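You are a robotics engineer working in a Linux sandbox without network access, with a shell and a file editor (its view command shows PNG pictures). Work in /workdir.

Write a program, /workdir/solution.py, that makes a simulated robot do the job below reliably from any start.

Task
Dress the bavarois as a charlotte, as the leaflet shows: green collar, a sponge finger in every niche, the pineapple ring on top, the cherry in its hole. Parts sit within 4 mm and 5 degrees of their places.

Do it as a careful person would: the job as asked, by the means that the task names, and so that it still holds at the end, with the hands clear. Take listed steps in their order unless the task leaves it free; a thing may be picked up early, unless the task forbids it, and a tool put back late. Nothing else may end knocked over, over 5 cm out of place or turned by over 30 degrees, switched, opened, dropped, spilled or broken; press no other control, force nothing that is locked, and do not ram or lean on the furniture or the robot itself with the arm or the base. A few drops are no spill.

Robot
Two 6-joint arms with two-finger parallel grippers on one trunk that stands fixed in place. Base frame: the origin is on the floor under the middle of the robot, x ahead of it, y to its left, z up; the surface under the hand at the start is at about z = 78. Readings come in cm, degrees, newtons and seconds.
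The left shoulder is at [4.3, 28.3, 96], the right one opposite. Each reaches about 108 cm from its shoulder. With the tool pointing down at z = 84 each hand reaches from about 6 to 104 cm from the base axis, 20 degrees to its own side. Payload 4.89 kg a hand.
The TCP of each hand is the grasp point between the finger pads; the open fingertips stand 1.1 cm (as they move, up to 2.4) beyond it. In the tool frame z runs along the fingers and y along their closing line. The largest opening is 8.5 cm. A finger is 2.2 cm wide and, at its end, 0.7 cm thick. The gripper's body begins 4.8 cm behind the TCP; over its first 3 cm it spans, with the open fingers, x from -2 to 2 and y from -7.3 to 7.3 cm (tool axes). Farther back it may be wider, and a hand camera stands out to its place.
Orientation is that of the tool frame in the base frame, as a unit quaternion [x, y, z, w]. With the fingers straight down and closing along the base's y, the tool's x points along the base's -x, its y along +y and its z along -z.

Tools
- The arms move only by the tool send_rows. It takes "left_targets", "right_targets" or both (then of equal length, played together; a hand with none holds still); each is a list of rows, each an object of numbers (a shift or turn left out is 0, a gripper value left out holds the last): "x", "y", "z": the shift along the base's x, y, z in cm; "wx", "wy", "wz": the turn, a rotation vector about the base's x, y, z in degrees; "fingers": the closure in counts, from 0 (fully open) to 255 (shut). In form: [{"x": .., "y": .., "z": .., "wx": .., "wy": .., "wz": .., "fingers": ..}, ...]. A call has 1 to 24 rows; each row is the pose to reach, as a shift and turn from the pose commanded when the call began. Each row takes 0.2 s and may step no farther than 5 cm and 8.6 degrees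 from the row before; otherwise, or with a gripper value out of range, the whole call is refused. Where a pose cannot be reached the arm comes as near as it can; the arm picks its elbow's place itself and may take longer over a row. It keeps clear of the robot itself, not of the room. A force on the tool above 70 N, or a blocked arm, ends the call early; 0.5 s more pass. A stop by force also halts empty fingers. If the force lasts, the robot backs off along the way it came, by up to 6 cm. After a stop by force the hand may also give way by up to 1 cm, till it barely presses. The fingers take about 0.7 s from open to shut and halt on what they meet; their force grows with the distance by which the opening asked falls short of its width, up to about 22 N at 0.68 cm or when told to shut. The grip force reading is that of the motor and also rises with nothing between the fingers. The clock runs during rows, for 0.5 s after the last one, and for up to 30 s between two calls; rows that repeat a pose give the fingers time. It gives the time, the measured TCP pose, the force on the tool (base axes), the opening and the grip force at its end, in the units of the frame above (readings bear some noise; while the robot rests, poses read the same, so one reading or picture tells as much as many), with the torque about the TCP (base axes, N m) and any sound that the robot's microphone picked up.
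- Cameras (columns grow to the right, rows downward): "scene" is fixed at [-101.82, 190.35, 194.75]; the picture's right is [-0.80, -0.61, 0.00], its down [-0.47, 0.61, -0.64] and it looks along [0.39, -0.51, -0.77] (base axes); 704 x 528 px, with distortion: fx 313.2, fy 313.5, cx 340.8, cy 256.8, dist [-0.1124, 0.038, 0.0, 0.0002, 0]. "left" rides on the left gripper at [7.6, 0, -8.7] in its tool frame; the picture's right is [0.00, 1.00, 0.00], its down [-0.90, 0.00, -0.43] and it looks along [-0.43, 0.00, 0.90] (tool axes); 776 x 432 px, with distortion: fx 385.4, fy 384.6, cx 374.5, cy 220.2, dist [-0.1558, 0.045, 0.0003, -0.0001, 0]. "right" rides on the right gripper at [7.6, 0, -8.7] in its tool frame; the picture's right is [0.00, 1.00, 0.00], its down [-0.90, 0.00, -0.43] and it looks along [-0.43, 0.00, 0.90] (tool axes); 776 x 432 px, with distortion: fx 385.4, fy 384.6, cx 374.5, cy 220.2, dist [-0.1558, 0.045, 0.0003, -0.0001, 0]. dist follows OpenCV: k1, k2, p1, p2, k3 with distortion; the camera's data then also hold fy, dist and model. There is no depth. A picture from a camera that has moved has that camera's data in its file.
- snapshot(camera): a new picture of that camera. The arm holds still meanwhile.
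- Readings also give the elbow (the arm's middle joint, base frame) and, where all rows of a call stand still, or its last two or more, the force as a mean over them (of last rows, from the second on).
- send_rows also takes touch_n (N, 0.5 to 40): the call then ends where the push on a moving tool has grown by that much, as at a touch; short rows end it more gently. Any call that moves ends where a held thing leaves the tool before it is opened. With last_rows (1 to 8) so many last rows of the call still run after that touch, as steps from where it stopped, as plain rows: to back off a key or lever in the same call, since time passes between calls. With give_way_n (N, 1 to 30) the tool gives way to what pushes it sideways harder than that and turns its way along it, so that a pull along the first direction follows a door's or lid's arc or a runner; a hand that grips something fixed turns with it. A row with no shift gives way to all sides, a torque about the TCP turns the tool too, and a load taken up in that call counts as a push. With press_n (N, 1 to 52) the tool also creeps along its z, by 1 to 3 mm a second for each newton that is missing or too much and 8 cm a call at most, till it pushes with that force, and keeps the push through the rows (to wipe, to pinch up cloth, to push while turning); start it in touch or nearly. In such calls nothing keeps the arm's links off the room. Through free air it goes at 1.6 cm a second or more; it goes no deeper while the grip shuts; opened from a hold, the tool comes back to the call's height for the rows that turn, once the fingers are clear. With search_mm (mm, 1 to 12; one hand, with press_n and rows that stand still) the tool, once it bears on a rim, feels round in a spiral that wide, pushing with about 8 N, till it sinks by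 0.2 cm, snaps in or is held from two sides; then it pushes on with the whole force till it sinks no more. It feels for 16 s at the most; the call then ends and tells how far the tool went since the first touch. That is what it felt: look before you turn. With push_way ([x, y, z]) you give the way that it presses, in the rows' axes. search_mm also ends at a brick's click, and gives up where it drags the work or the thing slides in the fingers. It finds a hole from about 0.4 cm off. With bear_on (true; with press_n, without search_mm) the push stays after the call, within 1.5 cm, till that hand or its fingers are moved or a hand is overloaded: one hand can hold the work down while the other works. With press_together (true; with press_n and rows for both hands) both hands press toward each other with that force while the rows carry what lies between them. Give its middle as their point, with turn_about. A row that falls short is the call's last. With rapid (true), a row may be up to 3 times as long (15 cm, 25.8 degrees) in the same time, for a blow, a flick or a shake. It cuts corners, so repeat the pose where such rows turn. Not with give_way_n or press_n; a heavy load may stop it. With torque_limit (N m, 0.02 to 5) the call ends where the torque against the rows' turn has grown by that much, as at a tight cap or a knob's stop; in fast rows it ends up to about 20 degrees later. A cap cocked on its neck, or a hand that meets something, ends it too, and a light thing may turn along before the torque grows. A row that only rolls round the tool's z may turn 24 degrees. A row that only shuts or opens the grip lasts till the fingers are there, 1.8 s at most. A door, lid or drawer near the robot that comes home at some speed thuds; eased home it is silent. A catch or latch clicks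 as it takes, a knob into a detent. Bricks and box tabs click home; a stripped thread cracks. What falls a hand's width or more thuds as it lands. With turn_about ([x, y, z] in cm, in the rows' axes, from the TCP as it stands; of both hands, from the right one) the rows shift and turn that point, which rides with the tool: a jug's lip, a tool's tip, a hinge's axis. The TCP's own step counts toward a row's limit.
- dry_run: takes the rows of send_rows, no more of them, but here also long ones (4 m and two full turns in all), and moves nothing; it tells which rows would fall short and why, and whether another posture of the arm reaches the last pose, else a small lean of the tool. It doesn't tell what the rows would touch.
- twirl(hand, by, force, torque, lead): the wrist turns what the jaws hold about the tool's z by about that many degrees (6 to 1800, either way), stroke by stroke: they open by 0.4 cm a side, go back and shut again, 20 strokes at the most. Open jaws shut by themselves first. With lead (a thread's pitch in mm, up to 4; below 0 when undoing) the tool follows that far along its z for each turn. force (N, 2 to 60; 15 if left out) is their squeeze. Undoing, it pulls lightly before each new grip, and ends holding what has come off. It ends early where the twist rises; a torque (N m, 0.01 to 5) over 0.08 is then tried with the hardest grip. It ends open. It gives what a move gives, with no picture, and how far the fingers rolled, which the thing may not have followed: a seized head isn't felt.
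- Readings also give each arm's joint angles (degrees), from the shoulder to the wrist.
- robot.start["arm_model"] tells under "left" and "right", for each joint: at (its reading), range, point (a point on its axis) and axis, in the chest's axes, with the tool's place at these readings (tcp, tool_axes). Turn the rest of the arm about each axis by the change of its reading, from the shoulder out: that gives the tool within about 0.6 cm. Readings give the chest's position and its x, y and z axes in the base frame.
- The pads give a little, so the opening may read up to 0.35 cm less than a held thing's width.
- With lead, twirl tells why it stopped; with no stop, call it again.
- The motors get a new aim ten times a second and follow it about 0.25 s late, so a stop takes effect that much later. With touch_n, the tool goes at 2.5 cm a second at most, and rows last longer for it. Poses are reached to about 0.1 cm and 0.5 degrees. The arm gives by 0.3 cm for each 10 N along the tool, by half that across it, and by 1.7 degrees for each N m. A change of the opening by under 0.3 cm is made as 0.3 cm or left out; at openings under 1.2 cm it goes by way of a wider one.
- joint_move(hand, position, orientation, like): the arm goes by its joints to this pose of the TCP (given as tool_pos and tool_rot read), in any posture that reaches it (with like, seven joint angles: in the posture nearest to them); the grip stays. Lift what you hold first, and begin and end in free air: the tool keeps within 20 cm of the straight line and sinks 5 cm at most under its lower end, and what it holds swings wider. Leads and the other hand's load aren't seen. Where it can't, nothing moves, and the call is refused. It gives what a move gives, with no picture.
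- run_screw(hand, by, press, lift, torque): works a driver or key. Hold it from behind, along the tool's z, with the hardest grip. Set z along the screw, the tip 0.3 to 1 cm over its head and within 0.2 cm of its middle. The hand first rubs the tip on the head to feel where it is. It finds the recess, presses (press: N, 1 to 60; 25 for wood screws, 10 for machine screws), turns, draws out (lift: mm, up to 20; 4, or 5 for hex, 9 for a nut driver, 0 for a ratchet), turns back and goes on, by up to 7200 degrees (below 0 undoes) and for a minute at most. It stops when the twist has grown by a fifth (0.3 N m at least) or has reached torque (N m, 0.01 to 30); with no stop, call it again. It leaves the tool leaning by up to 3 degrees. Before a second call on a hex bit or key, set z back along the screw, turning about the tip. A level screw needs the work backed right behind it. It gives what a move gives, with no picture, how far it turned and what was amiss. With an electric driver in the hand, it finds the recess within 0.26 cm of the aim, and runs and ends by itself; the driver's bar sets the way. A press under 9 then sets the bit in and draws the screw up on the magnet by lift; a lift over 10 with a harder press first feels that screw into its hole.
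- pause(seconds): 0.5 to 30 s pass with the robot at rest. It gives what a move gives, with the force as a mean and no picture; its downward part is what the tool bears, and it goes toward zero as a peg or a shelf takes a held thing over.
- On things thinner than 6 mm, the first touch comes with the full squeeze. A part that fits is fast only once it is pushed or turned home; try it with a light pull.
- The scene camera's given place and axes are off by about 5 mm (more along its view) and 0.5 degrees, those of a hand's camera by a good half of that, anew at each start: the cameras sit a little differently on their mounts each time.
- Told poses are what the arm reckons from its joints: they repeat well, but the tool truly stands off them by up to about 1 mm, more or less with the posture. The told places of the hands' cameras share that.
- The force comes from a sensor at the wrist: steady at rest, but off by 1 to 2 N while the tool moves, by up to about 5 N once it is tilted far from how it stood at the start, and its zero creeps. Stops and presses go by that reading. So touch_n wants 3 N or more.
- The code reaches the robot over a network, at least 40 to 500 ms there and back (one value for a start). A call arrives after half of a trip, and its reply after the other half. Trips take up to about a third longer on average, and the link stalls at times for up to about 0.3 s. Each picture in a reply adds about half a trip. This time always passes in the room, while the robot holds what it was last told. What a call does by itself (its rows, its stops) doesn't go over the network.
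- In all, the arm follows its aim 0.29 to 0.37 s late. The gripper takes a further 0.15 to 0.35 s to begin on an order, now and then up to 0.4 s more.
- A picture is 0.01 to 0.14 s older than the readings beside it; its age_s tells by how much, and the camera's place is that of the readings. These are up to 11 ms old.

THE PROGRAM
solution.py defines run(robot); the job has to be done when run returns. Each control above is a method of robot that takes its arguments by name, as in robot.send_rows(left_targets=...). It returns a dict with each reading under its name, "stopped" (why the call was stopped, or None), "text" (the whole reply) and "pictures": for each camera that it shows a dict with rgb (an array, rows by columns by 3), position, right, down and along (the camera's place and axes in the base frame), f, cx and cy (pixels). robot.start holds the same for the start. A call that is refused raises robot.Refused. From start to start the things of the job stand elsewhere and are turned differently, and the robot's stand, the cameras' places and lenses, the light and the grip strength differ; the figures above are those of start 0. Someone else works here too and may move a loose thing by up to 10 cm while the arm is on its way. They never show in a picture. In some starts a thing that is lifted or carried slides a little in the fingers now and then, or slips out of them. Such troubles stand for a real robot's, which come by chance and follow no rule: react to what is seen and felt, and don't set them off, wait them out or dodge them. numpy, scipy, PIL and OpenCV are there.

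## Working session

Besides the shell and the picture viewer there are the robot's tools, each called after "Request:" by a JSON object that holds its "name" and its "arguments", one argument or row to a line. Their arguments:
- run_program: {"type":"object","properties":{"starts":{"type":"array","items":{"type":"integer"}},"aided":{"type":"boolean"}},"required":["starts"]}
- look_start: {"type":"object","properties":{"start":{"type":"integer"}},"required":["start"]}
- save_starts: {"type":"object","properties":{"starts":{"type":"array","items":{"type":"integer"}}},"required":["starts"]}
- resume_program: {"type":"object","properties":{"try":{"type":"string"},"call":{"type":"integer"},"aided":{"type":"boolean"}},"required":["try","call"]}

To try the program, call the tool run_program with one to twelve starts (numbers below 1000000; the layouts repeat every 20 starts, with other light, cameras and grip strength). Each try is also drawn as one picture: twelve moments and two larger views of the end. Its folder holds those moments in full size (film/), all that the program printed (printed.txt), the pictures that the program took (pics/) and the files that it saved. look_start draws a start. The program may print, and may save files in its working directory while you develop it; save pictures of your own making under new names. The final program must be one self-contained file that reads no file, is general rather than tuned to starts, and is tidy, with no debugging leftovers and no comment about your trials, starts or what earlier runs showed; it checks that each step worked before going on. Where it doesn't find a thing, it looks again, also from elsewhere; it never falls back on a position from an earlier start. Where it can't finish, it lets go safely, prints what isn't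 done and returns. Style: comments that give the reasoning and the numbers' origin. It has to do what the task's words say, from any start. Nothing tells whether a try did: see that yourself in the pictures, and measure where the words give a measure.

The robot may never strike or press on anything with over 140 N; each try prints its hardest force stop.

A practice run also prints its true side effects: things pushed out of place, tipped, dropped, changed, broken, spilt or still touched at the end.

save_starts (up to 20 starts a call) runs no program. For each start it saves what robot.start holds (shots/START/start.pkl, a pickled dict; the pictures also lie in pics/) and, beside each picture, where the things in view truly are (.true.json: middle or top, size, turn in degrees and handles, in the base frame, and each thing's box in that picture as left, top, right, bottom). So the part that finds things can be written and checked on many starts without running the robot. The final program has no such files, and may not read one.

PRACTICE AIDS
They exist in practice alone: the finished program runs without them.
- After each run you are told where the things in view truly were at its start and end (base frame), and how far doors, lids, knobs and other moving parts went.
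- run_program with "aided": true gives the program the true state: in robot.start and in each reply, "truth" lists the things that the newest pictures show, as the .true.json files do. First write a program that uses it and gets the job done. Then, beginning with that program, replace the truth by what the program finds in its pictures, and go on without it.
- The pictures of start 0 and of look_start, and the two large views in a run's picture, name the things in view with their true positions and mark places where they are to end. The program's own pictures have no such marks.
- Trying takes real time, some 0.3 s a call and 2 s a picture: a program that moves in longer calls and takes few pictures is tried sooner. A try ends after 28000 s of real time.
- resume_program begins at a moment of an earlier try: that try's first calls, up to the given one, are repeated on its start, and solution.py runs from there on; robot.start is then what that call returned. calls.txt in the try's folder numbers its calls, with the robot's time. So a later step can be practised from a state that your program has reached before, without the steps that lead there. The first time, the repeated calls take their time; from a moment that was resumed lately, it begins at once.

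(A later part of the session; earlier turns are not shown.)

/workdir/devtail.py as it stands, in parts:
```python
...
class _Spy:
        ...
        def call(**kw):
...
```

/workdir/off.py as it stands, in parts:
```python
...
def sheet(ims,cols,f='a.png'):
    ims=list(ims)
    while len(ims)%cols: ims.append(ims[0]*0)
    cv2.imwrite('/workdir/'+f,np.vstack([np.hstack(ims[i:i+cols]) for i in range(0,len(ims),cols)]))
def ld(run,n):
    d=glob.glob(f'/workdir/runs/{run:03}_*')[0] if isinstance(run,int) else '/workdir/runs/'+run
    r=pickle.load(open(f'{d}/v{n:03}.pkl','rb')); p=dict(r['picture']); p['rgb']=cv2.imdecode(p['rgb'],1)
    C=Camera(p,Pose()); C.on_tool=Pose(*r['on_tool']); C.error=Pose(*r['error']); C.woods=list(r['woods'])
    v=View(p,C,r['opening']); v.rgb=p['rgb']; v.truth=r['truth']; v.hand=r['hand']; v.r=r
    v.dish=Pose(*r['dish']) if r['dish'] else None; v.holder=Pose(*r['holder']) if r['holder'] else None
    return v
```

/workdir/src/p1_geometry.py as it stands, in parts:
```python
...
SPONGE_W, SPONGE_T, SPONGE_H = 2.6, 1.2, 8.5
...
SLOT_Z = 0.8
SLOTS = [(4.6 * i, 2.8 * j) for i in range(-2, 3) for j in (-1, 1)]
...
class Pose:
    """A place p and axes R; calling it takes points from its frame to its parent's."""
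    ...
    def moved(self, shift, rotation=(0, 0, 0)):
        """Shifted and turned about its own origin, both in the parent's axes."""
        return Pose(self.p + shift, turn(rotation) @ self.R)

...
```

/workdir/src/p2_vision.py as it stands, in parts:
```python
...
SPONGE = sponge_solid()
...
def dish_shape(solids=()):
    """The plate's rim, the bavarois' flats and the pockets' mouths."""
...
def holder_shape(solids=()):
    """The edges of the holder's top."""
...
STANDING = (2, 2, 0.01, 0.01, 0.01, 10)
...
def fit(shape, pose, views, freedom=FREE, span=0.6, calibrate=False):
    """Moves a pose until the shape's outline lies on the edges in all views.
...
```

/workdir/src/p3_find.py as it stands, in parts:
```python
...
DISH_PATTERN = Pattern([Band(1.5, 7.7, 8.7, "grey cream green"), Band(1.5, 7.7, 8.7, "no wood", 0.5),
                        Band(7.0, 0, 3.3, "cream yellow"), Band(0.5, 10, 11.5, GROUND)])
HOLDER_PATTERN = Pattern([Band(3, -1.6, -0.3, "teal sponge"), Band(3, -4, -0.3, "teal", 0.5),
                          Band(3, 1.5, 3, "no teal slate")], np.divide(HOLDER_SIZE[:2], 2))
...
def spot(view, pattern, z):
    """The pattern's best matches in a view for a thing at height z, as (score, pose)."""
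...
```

Request:
{"name": "run_program", "arguments": {
  "starts": [60,63,65,67,69,70,71,73,75,76,77,79],
  "aided": true
}}

```text
start 60: the program ran to its end; ended at 788 s after 390 calls; force stops 0; side effects: none; picture: runs/014_start60/film.png
truly, at the start (base frame, cm): bavarois dish middle [65.2, -5.4, 81.4], turned -91.0 degrees; sponge finger middle [55.5, 27.1, 83.0], turned -82.0 degrees; sponge finger middle [56.2, 22.5, 83.0], turned -82.0 degrees; sponge finger middle [56.8, 18.0, 83.0], turned -82.0 degrees; sponge finger middle [57.5, 13.4, 83.0], turned -82.0 degrees; sponge finger middle [58.2, 8.9, 83.0], turned -82.0 degrees; sponge finger middle [61.1, 27.9, 83.0], turned -82.0 degrees; sponge finger middle [61.7, 23.4, 83.0], turned -82.0 degrees; sponge finger middle [62.4, 18.8, 83.0], turned -82.0 degrees; sponge finger middle [63.1, 14.2, 83.0], turned -82.0 degrees; sponge finger middle [63.7, 9.7, 83.0], turned -82.0 degrees; green collar middle [64.3, -43.1, 79.9], turned 75.0 degrees; pineapple ring middle [66.0, -22.6, 79.6], turned 84.0 degrees; cocktail cherry middle [49.1, -4.7, 79.0], turned 137.0 degrees; garnish board middle [60.0, -32.9, 78.5], turned -95.0 degrees; biscuit holder middle [59.6, 18.4, 79.5], turned -82.0 degrees
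truly, at the end (base frame, cm): bavarois dish middle [65.2, -5.3, 81.4], turned -91.0 degrees; sponge finger middle [70.7, -7.3, 83.1], turned -109.0 degrees; sponge finger middle [68.6, -0.7, 83.1], turned -37.0 degrees; sponge finger middle [61.9, -0.6, 83.1], turned -145.0 degrees; sponge finger middle [59.7, -6.9, 83.1], turned -73.0 degrees; sponge finger middle [61.7, -9.9, 83.1], turned -37.0 degrees; sponge finger middle [65.1, -11.2, 83.1], turned -1.0 degrees; sponge finger middle [68.6, -10.1, 83.1], turned -145.0 degrees; sponge finger middle [70.8, -3.6, 83.1], turned -73.0 degrees; sponge finger middle [65.3, 0.4, 83.1], turned -1.0 degrees; sponge finger middle [59.7, -3.4, 83.1], turned -109.0 degrees; green collar middle [65.2, -5.4, 81.9], turned 76.0 degrees; pineapple ring middle [65.2, -5.3, 85.5], turned 83.0 degrees; garnish board middle [60.0, -32.9, 78.5], turned -95.0 degrees; biscuit holder middle [59.6, 18.4, 79.5], turned -82.0 degrees
truly, parts that move: kitchen scale tare button slides from 0 (shut) to 2 (open) mm: -0 at the start, -0 to -0 on the way, -0 at the end; blender speed dial turns from 0 (shut) to 135 (open) degrees: 0 at the start, 0 to 0 on the way, 0 at the end; pulse button slides from 0 (shut) to 3 (open) mm: -0 at the start, -0 to -0 on the way, -0 at the end
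All parts are on the charlotte.

start 63: the program ran to its end; ended at 802 s after 446 calls; force stops 0; side effects: none; picture: runs/014_start63/film.png
truly, at the start (base frame, cm): bavarois dish middle [71.3, 0.2, 81.4], turned -90.0 degrees; sponge finger middle [66.7, 31.7, 83.0], turned -90.0 degrees; sponge finger middle [66.7, 27.1, 83.0], turned -90.0 degrees; sponge finger middle [66.7, 22.5, 83.0], turned -90.0 degrees; sponge finger middle [66.7, 17.9, 83.0], turned -90.0 degrees; sponge finger middle [66.7, 13.3, 83.0], turned -90.0 degrees; sponge finger middle [72.3, 31.7, 83.0], turned -90.0 degrees; sponge finger middle [72.3, 27.1, 83.0], turned -90.0 degrees; sponge finger middle [72.3, 22.5, 83.0], turned -90.0 degrees; sponge finger middle [72.3, 17.9, 83.0], turned -90.0 degrees; sponge finger middle [72.3, 13.3, 83.0], turned -90.0 degrees; green collar middle [74.1, -40.5, 80.0], turned -7.0 degrees; pineapple ring middle [78.4, -21.9, 79.6], turned -77.0 degrees; cocktail cherry middle [58.0, -20.4, 79.0], turned -102.0 degrees; biscuit holder middle [69.5, 22.5, 79.5], turned -90.0 degrees; kitchen scale tare button middle [85.4, 26.5, 79.9], slid to -0.0 (shut 0.0, open 0.2)
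truly, at the end (base frame, cm): bavarois dish middle [76.3, -1.5, 81.4], turned -88.0 degrees; sponge finger middle [79.7, 3.3, 83.1], turned -34.0 degrees; sponge finger middle [72.8, 3.1, 83.1], turned -142.0 degrees; sponge finger middle [71.0, -3.5, 83.1], turned -70.0 degrees; sponge finger middle [81.9, -3.1, 83.1], turned -106.0 degrees; sponge finger middle [79.8, -6.0, 83.1], turned -142.0 degrees; sponge finger middle [76.6, -7.3, 83.1], turned -178.0 degrees; sponge finger middle [81.9, 0.4, 83.1], turned -70.0 degrees; sponge finger middle [76.2, 4.2, 83.1], turned -178.0 degrees; sponge finger middle [70.8, 0.1, 83.1], turned -106.0 degrees; sponge finger middle [73.1, -6.3, 83.1], turned -35.0 degrees; green collar middle [76.3, -1.6, 81.9], turned -7.0 degrees; pineapple ring middle [76.2, -1.5, 85.5], turned -76.0 degrees; cocktail cherry middle [76.3, -1.5, 85.9], turned -100.0 degrees; biscuit holder middle [69.5, 22.5, 79.5], turned -90.0 degrees
truly, parts that move: kitchen scale tare button slides from 0 (shut) to 2 (open) mm: -0 at the start, -0 to -0 on the way, -0 at the end; blender speed dial turns from 0 (shut) to 135 (open) degrees: 0 at the start, 0 to 0 on the way, 0 at the end; pulse button slides from 0 (shut) to 3 (open) mm: -0 at the start, -0 to -0 on the way, -0 at the end
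left camera: the pictures of the dish do not agree
All parts are on the charlotte.

start 65: the program ran to its end; ended at 754 s after 406 calls; force stops 0; side effects: none; picture: runs/014_start65/film.png
truly, at the start (base frame, cm): bavarois dish middle [62.2, -6.3, 81.4], turned -99.0 degrees; sponge finger middle [56.6, 27.1, 83.0], turned -88.0 degrees; sponge finger middle [56.7, 22.5, 83.0], turned -88.0 degrees; sponge finger middle [56.9, 17.9, 83.0], turned -88.0 degrees; sponge finger middle [57.0, 13.3, 83.0], turned -88.0 degrees; sponge finger middle [57.2, 8.7, 83.0], turned -88.0 degrees; sponge finger middle [62.2, 27.2, 83.0], turned -88.0 degrees; sponge finger middle [62.3, 22.6, 83.0], turned -88.0 degrees; sponge finger middle [62.5, 18.1, 83.0], turned -88.0 degrees; sponge finger middle [62.6, 13.5, 83.0], turned -88.0 degrees; sponge finger middle [62.8, 8.9, 83.0], turned -88.0 degrees; green collar middle [59.6, -44.9, 80.1], turned -106.0 degrees; pineapple ring middle [68.7, -26.7, 79.6], turned -49.0 degrees; cocktail cherry middle [53.2, -23.7, 80.0], turned -45.0 degrees; biscuit holder middle [59.7, 18.0, 79.5], turned -88.0 degrees; garnish board middle [60.2, -35.3, 78.5], turned -89.0 degrees
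truly, at the end (base frame, cm): bavarois dish middle [62.3, -6.1, 81.4], turned -99.0 degrees; sponge finger middle [67.4, -8.6, 83.1], turned -117.0 degrees; sponge finger middle [66.3, -2.2, 83.1], turned -45.0 degrees; sponge finger middle [59.7, -0.9, 83.1], turned -153.0 degrees; sponge finger middle [56.4, -7.1, 83.1], turned -81.0 degrees; sponge finger middle [58.1, -10.3, 83.1], turned -45.0 degrees; sponge finger middle [61.4, -11.9, 83.1], turned -9.0 degrees; sponge finger middle [64.9, -11.2, 83.1], turned -153.0 degrees; sponge finger middle [68.0, -5.3, 83.1], turned -81.0 degrees; sponge finger middle [63.1, -0.4, 83.1], turned -9.0 degrees; sponge finger middle [57.0, -3.4, 83.1], turned -117.0 degrees; green collar middle [62.3, -6.2, 81.9], turned -107.0 degrees; pineapple ring middle [62.2, -6.2, 85.5], turned -48.0 degrees; cocktail cherry middle [62.3, -6.2, 85.9], turned -45.0 degrees; garnish board middle [60.2, -35.3, 78.5], turned -89.0 degrees; biscuit holder middle [59.7, 18.0, 79.5], turned -88.0 degrees
truly, parts that move: kitchen scale tare button slides from 0 (shut) to 2 (open) mm: -0 at the start, -0 to -0 on the way, -0 at the end; blender speed dial turns from 0 (shut) to 135 (open) degrees: 0 at the start, 0 to 0 on the way, 0 at the end; pulse button slides from 0 (shut) to 3 (open) mm: -0 at the start, -0 to -0 on the way, -0 at the end
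All parts are on the charlotte.

start 67: the program ran to its end; ended at 905 s after 408 calls; force stops 0; side effects: none; picture: runs/014_start67/film.png
truly, at the start (base frame, cm): bavarois dish middle [64.5, -11.1, 81.4], turned -90.0 degrees; sponge finger middle [56.7, 21.7, 83.0], turned -90.0 degrees; sponge finger middle [56.7, 17.1, 83.0], turned -90.0 degrees; sponge finger middle [56.7, 12.5, 83.0], turned -90.0 degrees; sponge finger middle [56.7, 7.9, 83.0], turned -90.0 degrees; sponge finger middle [56.7, 3.3, 83.0], turned -90.0 degrees; sponge finger middle [62.3, 21.7, 83.0], turned -90.0 degrees; sponge finger middle [62.3, 17.1, 83.0], turned -90.0 degrees; sponge finger middle [62.3, 12.5, 83.0], turned -90.0 degrees; sponge finger middle [62.3, 7.9, 83.0], turned -90.0 degrees; sponge finger middle [62.3, 3.3, 83.0], turned -90.0 degrees; green collar middle [53.9, -47.0, 79.9], turned 33.0 degrees; pineapple ring middle [51.8, -26.9, 79.6], turned -128.0 degrees; cocktail cherry middle [70.3, -28.1, 79.0], turned -9.0 degrees; garnish board middle [59.0, -37.5, 78.5], turned -90.0 degrees; biscuit holder middle [59.5, 12.5, 79.5], turned -90.0 degrees
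truly, at the end (base frame, cm): bavarois dish middle [64.5, -10.9, 81.4], turned -91.0 degrees; sponge finger middle [70.1, -12.8, 83.1], turned -108.0 degrees; sponge finger middle [68.0, -6.3, 83.1], turned -37.0 degrees; sponge finger middle [61.2, -6.2, 83.1], turned -145.0 degrees; sponge finger middle [59.0, -12.6, 83.1], turned -73.0 degrees; sponge finger middle [61.1, -15.5, 83.1], turned -37.0 degrees; sponge finger middle [64.5, -16.7, 83.1], turned -1.0 degrees; sponge finger middle [68.0, -15.6, 83.1], turned -145.0 degrees; sponge finger middle [70.1, -9.2, 83.1], turned -72.0 degrees; sponge finger middle [64.6, -5.2, 83.1], turned 0.0 degrees; sponge finger middle [59.0, -9.1, 83.1], turned -108.0 degrees; green collar middle [64.5, -11.0, 81.9], turned 34.0 degrees; pineapple ring middle [64.5, -11.0, 85.5], turned -127.0 degrees; cocktail cherry middle [64.5, -11.0, 85.9], turned -9.0 degrees; garnish board middle [59.0, -37.5, 78.5], turned -90.0 degrees; biscuit holder middle [59.5, 12.5, 79.5], turned -90.0 degrees
truly, parts that move: blender speed dial turns from 0 (shut) to 135 (open) degrees: 0 at the start, 0 to 0 on the way, 0 at the end; kitchen scale tare button slides from 0 (shut) to 2 (open) mm: -0 at the start, -0 to -0 on the way, -0 at the end
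All parts are on the charlotte.

start 69: the program ran to its end; ended at 1362 s after 598 calls; force stops 0; side effects: none; picture: runs/014_start69/film.png
truly, at the start (base frame, cm): bavarois dish middle [63.5, -1.5, 81.4], turned -90.0 degrees; sponge finger middle [56.7, 31.6, 83.0], turned -91.0 degrees; sponge finger middle [56.6, 27.0, 83.0], turned -91.0 degrees; sponge finger middle [56.5, 22.4, 83.0], turned -91.0 degrees; sponge finger middle [56.5, 17.8, 83.0], turned -91.0 degrees; sponge finger middle [56.4, 13.2, 83.0], turned -91.0 degrees; sponge finger middle [62.3, 31.5, 83.0], turned -91.0 degrees; sponge finger middle [62.2, 26.9, 83.0], turned -91.0 degrees; sponge finger middle [62.1, 22.3, 83.0], turned -91.0 degrees; sponge finger middle [62.1, 17.7, 83.0], turned -91.0 degrees; sponge finger middle [62.0, 13.1, 83.0], turned -91.0 degrees; green collar middle [62.0, -38.2, 80.1], turned 130.0 degrees; pineapple ring middle [48.6, 4.6, 78.6], turned 170.0 degrees; cocktail cherry middle [74.5, -19.4, 79.0], turned -68.0 degrees; kitchen scale tare button middle [75.4, 26.5, 79.9], slid to -0.0 (shut 0.0, open 0.2); biscuit holder middle [59.3, 22.3, 79.5], turned -91.0 degrees
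truly, at the end (base frame, cm): bavarois dish middle [63.5, -1.3, 81.4], turned -90.0 degrees; sponge finger middle [67.0, -6.0, 83.1], turned -144.0 degrees; sponge finger middle [69.1, 0.4, 83.1], turned -72.0 degrees; sponge finger middle [60.1, 3.6, 83.1], turned -144.0 degrees; sponge finger middle [58.1, -3.1, 83.1], turned -73.0 degrees; sponge finger middle [60.1, -6.0, 83.1], turned -37.0 degrees; sponge finger middle [63.4, -7.1, 83.1], turned 0.0 degrees; sponge finger middle [68.9, -3.0, 83.1], turned -109.0 degrees; sponge finger middle [67.0, 3.4, 83.1], turned -36.0 degrees; sponge finger middle [63.5, 4.5, 83.1], turned 0.0 degrees; sponge finger middle [58.0, 0.6, 83.1], turned -108.0 degrees; green collar middle [63.5, -1.3, 81.9], turned 130.0 degrees; pineapple ring middle [63.6, -1.2, 85.5], turned 169.0 degrees; cocktail cherry middle [63.5, -1.3, 85.9], turned 9.0 degrees; biscuit holder middle [59.3, 22.3, 79.5], turned -91.0 degrees; garnish board middle [61.3, -29.5, 78.5], turned -100.0 degrees
truly, parts that move: kitchen scale tare button slides from 0 (shut) to 2 (open) mm: -0 at the start, -0 to -0 on the way, -0 at the end; blender speed dial turns from 0 (shut) to 135 (open) degrees: 0 at the start, 0 to 0 on the way, 0 at the end
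All parts are on the charlotte.

start 70: the program ran to its end; ended at 211 s after 111 calls; force stops 0; side effects: none; picture: runs/014_start70/film.png
truly, at the start (base frame, cm): bavarois dish middle [68.0, 4.9, 81.4], turned -92.0 degrees; sponge finger middle [61.7, 36.7, 83.0], turned -90.0 degrees; sponge finger middle [61.7, 32.1, 83.0], turned -90.0 degrees; sponge finger middle [61.7, 27.5, 83.0], turned -90.0 degrees; sponge finger middle [61.7, 22.9, 83.0], turned -90.0 degrees; sponge finger middle [61.7, 18.3, 83.0], turned -90.0 degrees; sponge finger middle [67.3, 36.7, 83.0], turned -90.0 degrees; sponge finger middle [67.3, 32.1, 83.0], turned -90.0 degrees; sponge finger middle [67.3, 27.5, 83.0], turned -90.0 degrees; sponge finger middle [67.3, 22.9, 83.0], turned -90.0 degrees; sponge finger middle [67.3, 18.3, 83.0], turned -90.0 degrees; green collar middle [56.8, -32.8, 79.9], turned 67.0 degrees; pineapple ring middle [73.9, -14.1, 79.3], turned -76.0 degrees; cocktail cherry middle [55.6, -11.1, 80.0], turned -130.0 degrees; garnish board middle [63.3, -24.4, 78.5], turned -92.0 degrees; biscuit holder middle [64.5, 27.5, 79.5], turned -90.0 degrees
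truly, at the end (base frame, cm): bavarois dish middle [68.0, 4.9, 81.4], turned -92.0 degrees; sponge finger middle [61.7, 36.7, 83.0], turned -90.0 degrees; sponge finger middle [61.7, 32.1, 83.0], turned -90.0 degrees; sponge finger middle [61.7, 27.5, 83.0], turned -90.0 degrees; sponge finger middle [61.7, 22.9, 83.0], turned -90.0 degrees; sponge finger middle [61.7, 18.3, 83.0], turned -90.0 degrees; sponge finger middle [67.3, 36.7, 83.0], turned -90.0 degrees; sponge finger middle [67.3, 32.1, 83.0], turned -90.0 degrees; sponge finger middle [67.3, 27.5, 83.0], turned -90.0 degrees; sponge finger middle [67.3, 22.9, 83.0], turned -90.0 degrees; sponge finger middle [67.3, 18.3, 83.0], turned -90.0 degrees; green collar middle [56.8, -32.8, 79.9], turned 67.0 degrees; pineapple ring middle [73.9, -14.1, 79.3], turned -76.0 degrees; cocktail cherry middle [55.6, -11.1, 80.0], turned -130.0 degrees; biscuit holder middle [64.5, 27.5, 79.5], turned -90.0 degrees; garnish board middle [63.3, -24.4, 78.5], turned -92.0 degrees
truly, parts that move: kitchen scale tare button slides from 0 (shut) to 2 (open) mm: -0 at the start, -0 to -0 on the way, -0 at the end
finding the kit: the dish or the holder is not to be seen
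finding the kit: the dish or the holder is not to be seen
Not done: collar, pineapple ring, cherry, sponge finger 1, sponge finger 2, sponge finger 3, sponge finger 4, sponge finger 5, sponge finger 6, sponge finger 7, sponge finger 8, sponge finger 9, sponge finger 10.

start 71: the program ran to its end; ended at 848 s after 418 calls; force stops 0; side effects: none; picture: runs/014_start71/film.png
truly, at the start (base frame, cm): bavarois dish middle [63.7, -16.2, 81.4], turned -81.0 degrees; sponge finger middle [56.1, 16.6, 83.0], turned -87.0 degrees; sponge finger middle [56.4, 12.0, 83.0], turned -87.0 degrees; sponge finger middle [56.6, 7.4, 83.0], turned -87.0 degrees; sponge finger middle [56.9, 2.8, 83.0], turned -87.0 degrees; sponge finger middle [57.1, -1.7, 83.0], turned -87.0 degrees; sponge finger middle [61.7, 16.9, 83.0], turned -87.0 degrees; sponge finger middle [62.0, 12.3, 83.0], turned -87.0 degrees; sponge finger middle [62.2, 7.7, 83.0], turned -87.0 degrees; sponge finger middle [62.5, 3.2, 83.0], turned -87.0 degrees; sponge finger middle [62.7, -1.4, 83.0], turned -87.0 degrees; green collar middle [64.2, -52.3, 80.1], turned 107.0 degrees; pineapple ring middle [55.4, -33.5, 79.6], turned 169.0 degrees; cocktail cherry middle [48.1, -17.2, 79.0], turned 50.0 degrees; biscuit holder middle [59.4, 7.6, 79.5], turned -87.0 degrees; kitchen scale tare button middle [75.4, 11.5, 79.9], slid to -0.0 (shut 0.0, open 0.2)
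truly, at the end (base frame, cm): bavarois dish middle [63.7, -16.0, 81.4], turned -81.0 degrees; sponge finger middle [62.9, -10.3, 83.1], turned -170.0 degrees; sponge finger middle [57.9, -15.1, 83.1], turned -99.0 degrees; sponge finger middle [61.1, -21.2, 83.1], turned -28.0 degrees; sponge finger middle [67.9, -20.0, 83.1], turned -135.0 degrees; sponge finger middle [64.7, -21.6, 83.1], turned -171.0 degrees; sponge finger middle [68.8, -13.3, 83.1], turned -63.0 degrees; sponge finger middle [66.3, -10.9, 83.1], turned -27.0 degrees; sponge finger middle [59.6, -11.8, 83.1], turned -135.0 degrees; sponge finger middle [58.7, -18.6, 83.1], turned -63.0 degrees; sponge finger middle [69.5, -16.8, 83.1], turned -99.0 degrees; green collar middle [63.7, -16.0, 81.9], turned 105.0 degrees; pineapple ring middle [63.7, -16.0, 85.5], turned 168.0 degrees; cocktail cherry middle [63.7, -16.0, 85.9], turned 49.0 degrees; garnish board middle [59.1, -44.9, 78.5], turned -100.0 degrees; freezer door middle [66.8, 65.8, 126.5], turned to 0.0 degrees (shut 0.0, open 112.0)
truly, parts that move: kitchen scale tare button slides from 0 (shut) to 2 (open) mm: -0 at the start, -0 to -0 on the way, -0 at the end; freezer door turns from 0 (shut) to 112 (open) degrees: 0 at the start, 0 to 0 on the way, 0 at the end; blender speed dial turns from 0 (shut) to 135 (open) degrees: 0 at the start, 0 to 0 on the way, 0 at the end
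All parts are on the charlotte.

start 73: the program ran to its end; ended at 766 s after 408 calls; force stops 0; side effects: none; picture: runs/014_start73/film.png
truly, at the start (base frame, cm): bavarois dish middle [66.1, -10.6, 81.4], turned -85.0 degrees; sponge finger middle [61.7, 21.7, 83.0], turned -90.0 degrees; sponge finger middle [61.7, 17.1, 83.0], turned -90.0 degrees; sponge finger middle [61.7, 12.5, 83.0], turned -90.0 degrees; sponge finger middle [61.7, 7.9, 83.0], turned -90.0 degrees; sponge finger middle [61.7, 3.3, 83.0], turned -90.0 degrees; sponge finger middle [67.3, 21.7, 83.0], turned -90.0 degrees; sponge finger middle [67.3, 17.1, 83.0], turned -90.0 degrees; sponge finger middle [67.3, 12.5, 83.0], turned -90.0 degrees; sponge finger middle [67.3, 7.9, 83.0], turned -90.0 degrees; sponge finger middle [67.3, 3.3, 83.0], turned -90.0 degrees; green collar middle [59.9, -45.1, 80.1], turned -128.0 degrees; pineapple ring middle [72.3, -27.4, 79.3], turned 105.0 degrees; cocktail cherry middle [51.8, -7.1, 79.0], turned -125.0 degrees; biscuit holder middle [64.5, 12.5, 79.5], turned -90.0 degrees; kitchen scale tare button middle [80.4, 16.5, 79.9], slid to -0.0 (shut 0.0, open 0.2)
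truly, at the end (base frame, cm): bavarois dish middle [66.1, -10.5, 81.4], turned -85.0 degrees; sponge finger middle [71.8, -11.8, 83.1], turned -103.0 degrees; sponge finger middle [69.1, -5.6, 83.1], turned -31.0 degrees; sponge finger middle [62.4, -6.1, 83.1], turned -139.0 degrees; sponge finger middle [60.8, -12.7, 83.1], turned -67.0 degrees; sponge finger middle [63.1, -15.4, 83.1], turned -31.0 degrees; sponge finger middle [66.6, -16.1, 83.1], turned -175.0 degrees; sponge finger middle [70.0, -14.8, 83.1], turned -140.0 degrees; sponge finger middle [71.5, -8.3, 83.1], turned -67.0 degrees; sponge finger middle [65.7, -4.7, 83.1], turned -175.0 degrees; sponge finger middle [60.4, -9.1, 83.1], turned -104.0 degrees; green collar middle [66.1, -10.5, 81.9], turned -126.0 degrees; pineapple ring middle [66.2, -10.5, 85.5], turned 105.0 degrees; cocktail cherry middle [66.1, -10.5, 85.9], turned -125.0 degrees; garnish board middle [62.9, -38.2, 78.5], turned -87.0 degrees
truly, parts that move: kitchen scale tare button slides from 0 (shut) to 2 (open) mm: -0 at the start, -0 to -0 on the way, -0 at the end
last look: no longer in place: sponge finger 8
All parts are on the charlotte.

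start 75: the program ran to its end; ended at 849 s after 464 calls; force stops 0; side effects: none; picture: runs/014_start75/film.png
truly, at the start (base frame, cm): bavarois dish middle [69.3, -17.7, 81.4], turned -91.0 degrees; sponge finger middle [62.5, 16.2, 83.0], turned -95.0 degrees; sponge finger middle [62.0, 11.6, 83.0], turned -95.0 degrees; sponge finger middle [61.6, 7.1, 83.0], turned -95.0 degrees; sponge finger middle [61.2, 2.5, 83.0], turned -95.0 degrees; sponge finger middle [60.8, -2.1, 83.0], turned -95.0 degrees; sponge finger middle [68.1, 15.7, 83.0], turned -95.0 degrees; sponge finger middle [67.6, 11.1, 83.0], turned -95.0 degrees; sponge finger middle [67.2, 6.5, 83.0], turned -95.0 degrees; sponge finger middle [66.8, 2.0, 83.0], turned -95.0 degrees; sponge finger middle [66.3, -2.6, 83.0], turned -95.0 degrees; green collar middle [66.1, -58.5, 80.0], turned 80.0 degrees; pineapple ring middle [74.0, -36.0, 79.6], turned 12.0 degrees; cocktail cherry middle [52.8, -45.9, 79.0], turned -84.0 degrees; biscuit holder middle [64.4, 6.8, 79.5], turned -95.0 degrees; garnish board middle [65.6, -44.0, 78.5], turned -90.0 degrees
truly, at the end (base frame, cm): bavarois dish middle [62.8, -17.7, 81.4], turned -89.0 degrees; sponge finger middle [62.8, -11.9, 83.1], turned -179.0 degrees; sponge finger middle [57.2, -15.8, 83.1], turned -107.0 degrees; sponge finger middle [59.5, -22.4, 83.1], turned -35.0 degrees; sponge finger middle [66.4, -22.3, 83.1], turned -143.0 degrees; sponge finger middle [63.0, -23.4, 83.1], turned -179.0 degrees; sponge finger middle [68.4, -15.9, 83.1], turned -71.0 degrees; sponge finger middle [66.2, -13.0, 83.1], turned -35.0 degrees; sponge finger middle [59.4, -12.9, 83.1], turned -143.0 degrees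; sponge finger middle [57.4, -19.6, 83.1], turned -71.0 degrees; sponge finger middle [68.4, -19.3, 83.1], turned -107.0 degrees; green collar middle [62.8, -17.7, 81.9], turned 80.0 degrees; pineapple ring middle [62.8, -17.7, 85.5], turned 13.0 degrees; cocktail cherry middle [62.8, -17.7, 85.9], turned -82.0 degrees; garnish board middle [65.6, -44.0, 78.5], turned -90.0 degrees
truly, parts that move: blender speed dial turns from 0 (shut) to 135 (open) degrees: 0 at the start, 0 to 0 on the way, 0 at the end; kitchen scale tare button slides from 0 (shut) to 2 (open) mm: -0 at the start, -0 to -0 on the way, -0 at the end
left camera: the pictures of the dish do not agree
collar: the collar is not between the jaws
All parts are on the charlotte.

start 76: the program ran to its end; ended at 984 s after 508 calls; force stops 0; side effects: none; picture: runs/014_start76/film.png
truly, at the start (base frame, cm): bavarois dish middle [72.9, -0.2, 81.4], turned -86.0 degrees; sponge finger middle [66.7, 31.7, 83.0], turned -90.0 degrees; sponge finger middle [66.7, 27.1, 83.0], turned -90.0 degrees; sponge finger middle [66.7, 22.5, 83.0], turned -90.0 degrees; sponge finger middle [66.7, 17.9, 83.0], turned -90.0 degrees; sponge finger middle [66.7, 13.3, 83.0], turned -90.0 degrees; sponge finger middle [72.3, 31.7, 83.0], turned -90.0 degrees; sponge finger middle [72.3, 27.1, 83.0], turned -90.0 degrees; sponge finger middle [72.3, 22.5, 83.0], turned -90.0 degrees; sponge finger middle [72.3, 17.9, 83.0], turned -90.0 degrees; sponge finger middle [72.3, 13.3, 83.0], turned -90.0 degrees; green collar middle [62.2, -40.6, 79.8], turned -35.0 degrees; pineapple ring middle [72.9, -18.0, 79.6], turned -58.0 degrees; cocktail cherry middle [57.8, -27.6, 79.0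], turned -150.0 degrees; biscuit holder middle [69.5, 22.5, 79.5], turned -90.0 degrees; garnish board middle [67.5, -27.7, 78.5], turned -84.0 degrees
truly, at the end (base frame, cm): bavarois dish middle [72.9, -0.1, 81.4], turned -86.0 degrees; sponge finger middle [78.6, -1.4, 83.1], turned -104.0 degrees; sponge finger middle [75.9, 4.7, 83.1], turned -31.0 degrees; sponge finger middle [69.2, 4.3, 83.1], turned -140.0 degrees; sponge finger middle [67.4, -2.3, 83.1], turned -68.0 degrees; sponge finger middle [69.8, -5.1, 83.1], turned -32.0 degrees; sponge finger middle [73.3, -5.9, 83.1], turned -176.0 degrees; sponge finger middle [76.7, -4.5, 83.1], turned -140.0 degrees; sponge finger middle [78.2, 2.0, 83.1], turned -68.0 degrees; sponge finger middle [72.4, 5.6, 83.1], turned -175.0 degrees; sponge finger middle [67.3, 1.3, 83.1], turned -104.0 degrees; green collar middle [72.8, -0.2, 81.9], turned -35.0 degrees; pineapple ring middle [72.8, -0.1, 85.5], turned -58.0 degrees; cocktail cherry middle [57.8, -27.6, 79.0], turned -150.0 degrees; garnish board middle [67.5, -27.7, 78.5], turned -84.0 degrees; biscuit holder middle [69.5, 22.5, 79.5], turned -90.0 degrees
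truly, parts that move: kitchen scale tare button slides from 0 (shut) to 2 (open) mm: -0 at the start, -0 to -0 on the way, -0 at the end; blender speed dial turns from 0 (shut) to 135 (open) degrees: 0 at the start, 0 to 0 on the way, 0 at the end
cherry: the jaws met something on their way to the cherry
cherry: the jaws met something on their way to the cherry
cherry: the jaws met something on their way to the cherry
cherry: the jaws met something on their way to the cherry
cherry: the jaws met something on their way to the cherry
Not done: cherry.

start 77: the program ran to its end; ended at 744 s after 402 calls; force stops 0; side effects: none; picture: runs/014_start77/film.png
truly, at the start (base frame, cm): bavarois dish middle [71.0, -4.7, 81.4], turned -90.0 degrees; sponge finger middle [68.1, 28.2, 83.0], turned -100.0 degrees; sponge finger middle [67.3, 23.7, 83.0], turned -100.0 degrees; sponge finger middle [66.6, 19.2, 83.0], turned -100.0 degrees; sponge finger middle [65.8, 14.6, 83.0], turned -100.0 degrees; sponge finger middle [65.0, 10.1, 83.0], turned -100.0 degrees; sponge finger middle [73.6, 27.3, 83.0], turned -100.0 degrees; sponge finger middle [72.9, 22.8, 83.0], turned -100.0 degrees; sponge finger middle [72.1, 18.2, 83.0], turned -100.0 degrees; sponge finger middle [71.3, 13.7, 83.0], turned -100.0 degrees; sponge finger middle [70.6, 9.2, 83.0], turned -100.0 degrees; green collar middle [70.8, -43.0, 80.0], turned -39.0 degrees; pineapple ring middle [80.1, -20.8, 79.3], turned -4.0 degrees; cocktail cherry middle [57.1, -30.4, 79.0], turned -129.0 degrees; biscuit holder middle [69.3, 18.7, 79.5], turned -100.0 degrees; garnish board middle [69.5, -30.6, 78.5], turned -94.0 degrees
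truly, at the end (base frame, cm): bavarois dish middle [71.0, -4.4, 81.4], turned -90.0 degrees; sponge finger middle [74.4, -9.0, 83.1], turned -144.0 degrees; sponge finger middle [76.5, -2.7, 83.1], turned -72.0 degrees; sponge finger middle [71.1, 1.4, 83.1], turned -179.0 degrees; sponge finger middle [65.4, -6.3, 83.1], turned -73.0 degrees; sponge finger middle [67.5, -9.1, 83.1], turned -36.0 degrees; sponge finger middle [71.0, -10.2, 83.1], turned 180.0 degrees; sponge finger middle [76.5, -6.1, 83.1], turned -108.0 degrees; sponge finger middle [74.4, 0.2, 83.1], turned -36.0 degrees; sponge finger middle [67.6, 0.4, 83.1], turned -144.0 degrees; sponge finger middle [65.4, -2.5, 83.1], turned -108.0 degrees; green collar middle [71.0, -4.4, 81.9], turned -40.0 degrees; pineapple ring middle [71.0, -4.4, 85.5], turned -5.0 degrees; cocktail cherry middle [71.0, -4.4, 85.9], turned -129.0 degrees; garnish board middle [69.5, -30.6, 78.5], turned -94.0 degrees
truly, parts that move: kitchen scale tare button slides from 0 (shut) to 2 (open) mm: -0 at the start, -0 to -0 on the way, -0 at the end; blender speed dial turns from 0 (shut) to 135 (open) degrees: 0 at the start, 0 to 0 on the way, 0 at the end
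last look: no longer in place: sponge finger 8
All parts are on the charlotte.

start 79: the program ran to its end; ended at 851 s after 511 calls; force stops 0; side effects: none; picture: runs/014_start79/film.png
truly, at the start (base frame, cm): bavarois dish middle [59.6, -5.6, 81.4], turned -86.0 degrees; sponge finger middle [51.7, 26.7, 83.0], turned -90.0 degrees; sponge finger middle [51.7, 22.1, 83.0], turned -90.0 degrees; sponge finger middle [51.7, 17.5, 83.0], turned -90.0 degrees; sponge finger middle [51.7, 12.9, 83.0], turned -90.0 degrees; sponge finger middle [51.7, 8.3, 83.0], turned -90.0 degrees; sponge finger middle [57.3, 26.7, 83.0], turned -90.0 degrees; sponge finger middle [57.3, 22.1, 83.0], turned -90.0 degrees; sponge finger middle [57.3, 17.5, 83.0], turned -90.0 degrees; sponge finger middle [57.3, 12.9, 83.0], turned -90.0 degrees; sponge finger middle [57.3, 8.3, 83.0], turned -90.0 degrees; green collar middle [56.9, -40.8, 80.1], turned 71.0 degrees; pineapple ring middle [44.0, -18.0, 79.3], turned 94.0 degrees; cocktail cherry middle [41.3, -31.5, 79.0], turned 70.0 degrees; biscuit holder middle [54.5, 17.5, 79.5], turned -90.0 degrees; garnish board middle [54.0, -32.5, 78.5], turned -90.0 degrees
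truly, at the end (base frame, cm): bavarois dish middle [59.6, -5.5, 81.4], turned -85.0 degrees; sponge finger middle [63.5, -9.8, 83.1], turned -140.0 degrees; sponge finger middle [64.9, -3.2, 83.1], turned -68.0 degrees; sponge finger middle [55.9, -1.1, 83.1], turned -139.0 degrees; sponge finger middle [54.2, -7.6, 83.1], turned -67.0 degrees; sponge finger middle [56.6, -10.4, 83.1], turned -31.0 degrees; sponge finger middle [60.1, -11.2, 83.1], turned -176.0 degrees; sponge finger middle [65.3, -6.9, 83.1], turned -104.0 degrees; sponge finger middle [62.5, -0.5, 83.1], turned -32.0 degrees; sponge finger middle [59.2, 0.3, 83.1], turned -175.0 degrees; sponge finger middle [53.8, -4.0, 83.1], turned -103.0 degrees; green collar middle [59.6, -5.5, 81.9], turned 72.0 degrees; pineapple ring middle [59.5, -5.5, 85.5], turned 95.0 degrees; cocktail cherry middle [41.3, -31.5, 79.0], turned 70.0 degrees; garnish board middle [54.0, -32.5, 78.5], turned -90.0 degrees; biscuit holder middle [54.5, 17.5, 79.5], turned -90.0 degrees
truly, parts that move: kitchen scale tare button slides from 0 (shut) to 2 (open) mm: -0 at the start, -0 to -0 on the way, -0 at the end; blender speed dial turns from 0 (shut) to 135 (open) degrees: 0 at the start, 0 to 0 on the way, 0 at the end
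cherry: the right hand did not get to [ 41. -32.  83.]
cherry: the right hand did not get to [ 41. -32.  83.]
cherry: the right hand did not get to [ 41. -32.  83.]
cherry: the right hand did not get to [ 41. -32.  83.]
cherry: the right hand did not get to [ 41. -32.  83.]
Not done: cherry.
```

```bash
cd /workdir; for d in runs/014_*; do echo $d $(grep VERDICT $d/log.txt | cut -c8-) $(grep -c "lowered" $d/log.txt) $(grep -c "call.*lost\|call.*left the" $d/log.txt); done; grep -h -A3 -B3 "setback" runs/014_start76/log.txt | head -16 | cut -c1-220;  grep -h -B3 "setback" runs/014_start79/log.txt | head -5 | cut -c1-220; grep -h "axis" runs/014_*/log.txt | cut -c1-160; cat > t29.py <<'E'
exec(open('off.py').read())
vs=[ld('014_start70',n) for n in range(1,6)]
for name,pat,sh,yaws in (('dish',DISH_PATTERN,lambda p:dish_shape(),(0,12,24)),('holder',HOLDER_PATTERN,lambda pose:holder_shape([(pose @ Pose((*xy, SLOT_Z + SPONGE_H / 2)))(SPONGE) for xy in SLOTS]),(0,))):
    for i,v in enumerate(vs):
        for s,p in spot(v,pat,78)[:3]:
            print(name,i,'%.2f'%s,p.p,[ '%.2f/%d'%f[1:] for f in [fit(sh(p),p.moved(0,y*Z),[v],STANDING,1.2) for y in yaws]])
sheet([(255*(v.rgb[:,:,::-1]/255.)**0.8).astype(np.uint8) for v in vs[:3]+[ld('014_start70',6)]],2)
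E
python t29.py
```

```text
runs/014_start60 VERDICT collar 0.10/0 e ring 0.00/0 cherry 0.10/0 fingers 10 max off/yaw/tilt [0.16 0. 0. ] 13 0
runs/014_start63 VERDICT collar 0.10/0 e ring 0.10/0 cherry 0.00/0 fingers 10 max off/yaw/tilt [0.21 1. 0. ] 13 0
runs/014_start65 VERDICT collar 0.10/0 e ring 0.14/0 cherry 0.10/0 fingers 10 max off/yaw/tilt [0.25 0. 0. ] 14 0
runs/014_start67 VERDICT collar 0.10/0 e ring 0.10/0 cherry 0.10/0 fingers 10 max off/yaw/tilt [0.21 1. 0. ] 15 0
runs/014_start69 VERDICT collar 0.00/0 e ring 0.14/0 cherry 0.00/0 fingers 10 max off/yaw/tilt [0.25 1. 0. ] 17 0
runs/014_start70 VERDICT collar 39.38/7 e ring 20.84/11 cherry 21.08/0 fingers 10 max off/yaw/tilt [26.85 88. 0. ] 0 0
runs/014_start71 VERDICT collar 0.00/0 e ring 0.00/0 cherry 0.00/0 fingers 10 max off/yaw/tilt [0.16 1. 0. ] 14 0
runs/014_start73 VERDICT collar 0.00/0 e ring 0.10/0 cherry 0.00/0 fingers 10 max off/yaw/tilt [0.15 1. 0. ] 13 0
runs/014_start75 VERDICT collar 0.00/0 e ring 0.00/0 cherry 0.00/0 fingers 10 max off/yaw/tilt [0.25 0. 0. ] 13 1
runs/014_start76 VERDICT collar 0.14/0 e ring 0.10/0 cherry 32.12/0 fingers 10 max off/yaw/tilt [0.18 1. 0. ] 12 0
runs/014_start77 VERDICT collar 0.00/0 e ring 0.00/0 cherry 0.00/0 fingers 10 max off/yaw/tilt [0.19 1. 0. ] 13 0
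runs/014_start79 VERDICT collar 0.00/0 e ring 0.10/0 cherry 32.53/0 fingers 10 max off/yaw/tilt [0.29 1. 0. ] 14 0
 683.2 #82 axis cherry fit([ 57.79 -27.68  79.09] yaw 0.0 tilt 0.0 sup 0.70 n 181) 0.00  [err [-0.01 -0.08  0.09] yaw -150.0 tilt 0]
 691.5 #83 check cherry fit([ 57.82 -27.7   79.09] yaw 0.0 tilt 0.0 sup 0.96 n 43) 0.03  [err [ 0.02 -0.1   0.09] yaw -150.0 tilt 0]
 695.5    call right 14 None [57.82, -27.7, 81.27] w 3.6 f 0.8 F [0.6, -0.5, 0.7] stopped in row 13 (right hand): the force on the tool changed by as much as 
 695.5 #83 setback cherry the jaws met something on their way to the cherry 
 719.0 #86 measure cherry fit([ 57.83 -27.68  79.11] yaw -0.2 tilt 2.5 sup 0.82 n 89)  [err [ 0.03 -0.08  0.11] yaw -150.0 tilt 0]
 748.0 #90 axis cherry fit([ 57.8  -27.67  79.09] yaw 0.0 tilt 0.0 sup 0.78 n 182) 0.00  [err [ 0.   -0.07  0.09] yaw -150.0 tilt 0]
 756.5 #91 check cherry fit([ 57.82 -27.67  79.09] yaw -0.0 tilt 0.0 sup 1.00 n 45) 0.02  [err [ 0.02 -0.07  0.09] yaw -150.0 tilt 0]
 760.4    call right 14 None [57.84, -27.68, 81.28] w 3.64 f 0.0 F [1.0, -0.5, -0.2] stopped in row 13 (right hand): the force on the tool changed by as much as 
 760.4 #91 setback cherry the jaws met something on their way to the cherry 
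 783.7 #94 measure cherry fit([ 57.82 -27.67  79.13] yaw -0.2 tilt 2.8 sup 0.82 n 89)  [err [ 0.02 -0.07  0.13] yaw -150.0 tilt 0]
 812.8 #98 axis cherry fit([ 57.79 -27.67  79.1 ] yaw 0.0 tilt 0.0 sup 0.76 n 183) 0.00  [err [-0.01 -0.07  0.1 ] yaw -150.0 tilt 0]
 821.3 #99 check cherry fit([ 57.81 -27.69  79.1 ] yaw 0.0 tilt 0.0 sup 1.00 n 45) 0.03  [err [ 0.01 -0.09  0.1 ] yaw -150.0 tilt 0]
 825.2    call right 14 None [57.82, -27.69, 81.24] w 3.67 f 0.0 F [0.9, -0.7, 0.1] stopped in row 13 (right hand): the force on the tool changed by as much as 
 825.2 #99 setback cherry the jaws met something on their way to the cherry 
 848.5 #102 measure cherry fit([ 57.82 -27.69  79.15] yaw 0.8 tilt 7.0 sup 0.67 n 82)  [err [ 0.02 -0.09  0.15] yaw -150.0 tilt 0]
 877.4 #106 axis cherry fit([ 57.77 -27.69  79.12] yaw 0.0 tilt 0.0 sup 0.59 n 166) 0.00  [err [-0.03 -0.09  0.12] yaw -150.0 tilt 0]
 554.0 #75 track 1v fit([59.64 -5.37 77.98] yaw -85.2 tilt 0.0 sup 1.00 n 69)  [err [0.04 0.13] yaw -85.0 tilt 0]
 554.0 #75 niche 9 fit([ 56.59 -10.46  83.13] yaw -30.6 tilt 2.2 sup 0.71 n 12) P([ 0.04 -0.19 -0.  ] ax [-0.    0.04  1.  ])  [err [-0.01 -0.06  0.03] yaw -31.0 tilt 0]
 573.1 #78 measure cherry fit([ 41.2  -31.55  79.09] yaw -0.6 tilt 3.4 sup 0.80 n 92)  [err [-0.1  -0.05  0.09] yaw 70.0 tilt 0]
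 585.3 #79 setback cherry the right hand did not get to [ 41. -32.  83.] 
 633.4 #87 measure cherry fit([ 41.21 -31.57  79.12] yaw 0.4 tilt 1.4 sup 0.82 n 93)  [err [-0.09 -0.07  0.12] yaw 70.0 tilt 0]
 690.2 #82 axis cherry fit([48.97 -4.74 79.02] yaw 0.0 tilt 0.0 sup 0.88 n 214) 0.00  [err [-0.13 -0.04  0.02] yaw 137.0 tilt 0]
 762.8 #91 axis cherry fit([65.01 -5.36 85.92] yaw 0.0 tilt 0.0 sup 0.54 n 125) 0.00  [err [-0.09 -0.06  0.02] yaw 135.0 tilt 0]
 717.4 #92 axis cherry fit([ 57.88 -20.34  79.  ] yaw 0.0 tilt 0.0 sup 0.88 n 218) 0.00  [err [-0.12  0.06 -0.  ] yaw -102.0 tilt 0]
 779.0 #101 axis cherry fit([76.21 -1.4  85.92] yaw 0.0 tilt 0.0 sup 0.54 n 131) 0.00  [err [-0.09  0.1   0.02] yaw -100.0 tilt 0]
 663.7 #82 axis cherry fit([ 53.23 -23.81  80.13] yaw 0.0 tilt 0.0 sup 0.54 n 185) 0.00  [err [ 0.03 -0.11  0.13] yaw -45.0 tilt 0]
 731.0 #91 axis cherry fit([62.38 -6.2  85.94] yaw 0.0 tilt 0.0 sup 0.51 n 120) 0.00  [err [0.08 0.   0.04] yaw -45.0 tilt 0]
 794.9 #82 axis cherry fit([ 70.15 -28.22  79.04] yaw 0.0 tilt 0.0 sup 0.78 n 151) 0.00  [err [-0.15 -0.12  0.04] yaw -9.0 tilt 0]
 877.5 #91 axis cherry fit([ 64.4  -11.18  85.88] yaw 0.0 tilt 0.0 sup 0.49 n 119) 0.00  [err [-0.1  -0.18 -0.02] yaw -9.0 tilt 0]
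 904.9 #96 axis cherry fit([ 74.38 -19.39  79.09] yaw -92.4 tilt 104.0 sup 0.74 n 148) 25.00  [err [-0.12  0.01  0.09] yaw -68.0 tilt 104]
1037.4 #110 axis cherry fit([ 59.03 -30.17  80.14] yaw -6.2 tilt 104.0 sup 0.76 n 210) 85.00  [err [-0.07  0.03  0.14] yaw -4.0 tilt 104]
1135.5 #119 axis cherry fit([ 59.13 -30.28  80.12] yaw -0.0 tilt 42.0 sup 0.74 n 196) 90.00  [err [-0.07  0.02  0.02] yaw 8.0 tilt 42]
1240.7 #128 axis cherry fit([ 59.06 -30.29  80.09] yaw 0.0 tilt 0.0 sup 0.72 n 200) 0.00  [err [-0.14  0.01  0.09] yaw 9.0 tilt 0]
1333.2 #137 axis cherry fit([63.42 -1.34 85.93] yaw 0.0 tilt 0.0 sup 0.47 n 115) 0.00  [err [-0.08 -0.04  0.03] yaw 9.0 tilt 0]
 746.1 #84 axis cherry fit([ 48.13 -17.14  79.07] yaw 0.0 tilt 0.0 sup 0.81 n 211) 0.00  [err [0.03 0.06 0.07] yaw 50.0 tilt 0]
 822.8 #93 axis cherry fit([ 63.74 -16.02  85.97] yaw 0.0 tilt 0.0 sup 0.45 n 113) 0.00  [err [ 0.04 -0.02  0.07] yaw 49.0 tilt 0]
 669.2 #82 axis cherry fit([51.69 -7.14 79.08] yaw 0.0 tilt 0.0 sup 0.71 n 197) 0.00  [err [-0.11 -0.04  0.08] yaw -125.0 tilt 0]
 736.1 #91 axis cherry fit([ 66.05 -10.49  85.92] yaw 0.0 tilt 0.0 sup 0.53 n 113) 0.00  [err [-0.05  0.01  0.02] yaw -125.0 tilt 0]
 751.4 #95 axis cherry fit([ 52.9  -45.96  78.89] yaw 0.0 tilt 0.0 sup 0.68 n 199) 0.00  [err [ 0.1  -0.06 -0.11] yaw -84.0 tilt 0]
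 826.1 #104 axis cherry fit([ 62.8  -17.74  85.86] yaw 0.0 tilt 0.0 sup 0.51 n 117) 0.00  [err [-0.   -0.04 -0.04] yaw -82.0 tilt 0]
 683.2 #82 axis cherry fit([ 57.79 -27.68  79.09] yaw 0.0 tilt 0.0 sup 0.70 n 181) 0.00  [err [-0.01 -0.08  0.09] yaw -150.0 tilt 0]
 748.0 #90 axis cherry fit([ 57.8  -27.67  79.09] yaw 0.0 tilt 0.0 sup 0.78 n 182) 0.00  [err [ 0.   -0.07  0.09] yaw -150.0 tilt 0]
 812.8 #98 axis cherry fit([ 57.79 -27.67  79.1 ] yaw 0.0 tilt 0.0 sup 0.76 n 183) 0.00  [err [-0.01 -0.07  0.1 ] yaw -150.0 tilt 0]
 877.4 #106 axis cherry fit([ 57.77 -27.69  79.12] yaw 0.0 tilt 0.0 sup 0.59 n 166) 0.00  [err [-0.03 -0.09  0.12] yaw -150.0 tilt 0]
 942.1 #114 axis cherry fit([ 57.8  -27.69  79.1 ] yaw 0.0 tilt 0.0 sup 0.67 n 177) 0.00  [err [ 0.   -0.09  0.1 ] yaw -150.0 tilt 0]
 647.3 #82 axis cherry fit([ 57.12 -30.42  79.1 ] yaw 0.0 tilt 0.0 sup 0.80 n 205) 0.00  [err [ 0.02 -0.02  0.1 ] yaw -129.0 tilt 0]
 714.0 #91 axis cherry fit([71.09 -4.43 85.89] yaw 0.0 tilt 0.0 sup 0.48 n 113) 0.00  [err [ 0.09 -0.03 -0.01] yaw -129.0 tilt 0]
dish 0 0.66 [68.15  4.35 78.  ] ['1.00/159', '1.00/159', '1.00/159']
dish 0 0.37 [58.35 -3.35 78.  ] ['0.16/26', '0.16/26', '0.15/24']
dish 0 0.31 [53.45  2.25 78.  ] ['0.05/8', '0.07/11', '0.07/11']
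dish 1 0.63 [67.1   3.65 78.  ] ['0.76/87', '0.76/87', '0.76/87']
dish 1 0.36 [ 68.85 -13.5   78.  ] ['0.04/6', '0.08/13', '0.06/9']
dish 1 0.35 [ 74.1 -18.4  78. ] ['0.10/13', '0.09/12', '0.10/14']
dish 2 0.66 [67.45  4.35 78.  ] ['0.68/113', '0.82/124', '0.82/124']
dish 2 0.39 [ 73.05 -13.5   78.  ] ['0.05/9', '0.07/11', '0.05/8']
dish 2 0.37 [ 75.85 -18.05  78.  ] ['0.07/11', '0.12/19', '0.12/20']
dish 3 0.50 [ 78.3  -36.25  78.  ] ['0.04/6', '0.04/6', '0.06/9']
dish 3 0.49 [ 78.65 -29.95  78.  ] ['0.01/2', '0.01/2', '0.03/4']
dish 3 0.47 [ 65.35 -42.9   78.  ] ['0.05/8', '0.05/7', '0.06/9']
dish 4 0.69 [66.75  3.3  78.  ] ['0.77/98', '0.75/97', '0.76/98']
dish 4 0.52 [ 71.3 -33.8  78. ] ['0.06/8', '0.07/7', '0.13/13']
dish 4 0.50 [ 68.85 -40.45  78.  ] ['0.06/8', '0.04/5', '0.03/5']
holder 0 0.56 [64.3 26.4 78. ] ['0.92/24']
holder 0 0.42 [63.6 32.  78. ] ['0.35/22']
holder 0 0.33 [70.25 33.75 78.  ] ['0.16/11']
holder 1 0.44 [63.6  26.75 78.  ] ['0.00/8']
holder 1 0.35 [59.05 36.2  78.  ] ['0.00/0']
holder 1 0.33 [63.95 36.2  78.  ] ['0.00/0']
holder 2 0.45 [63.25 27.1  78.  ] ['0.64/21']
```

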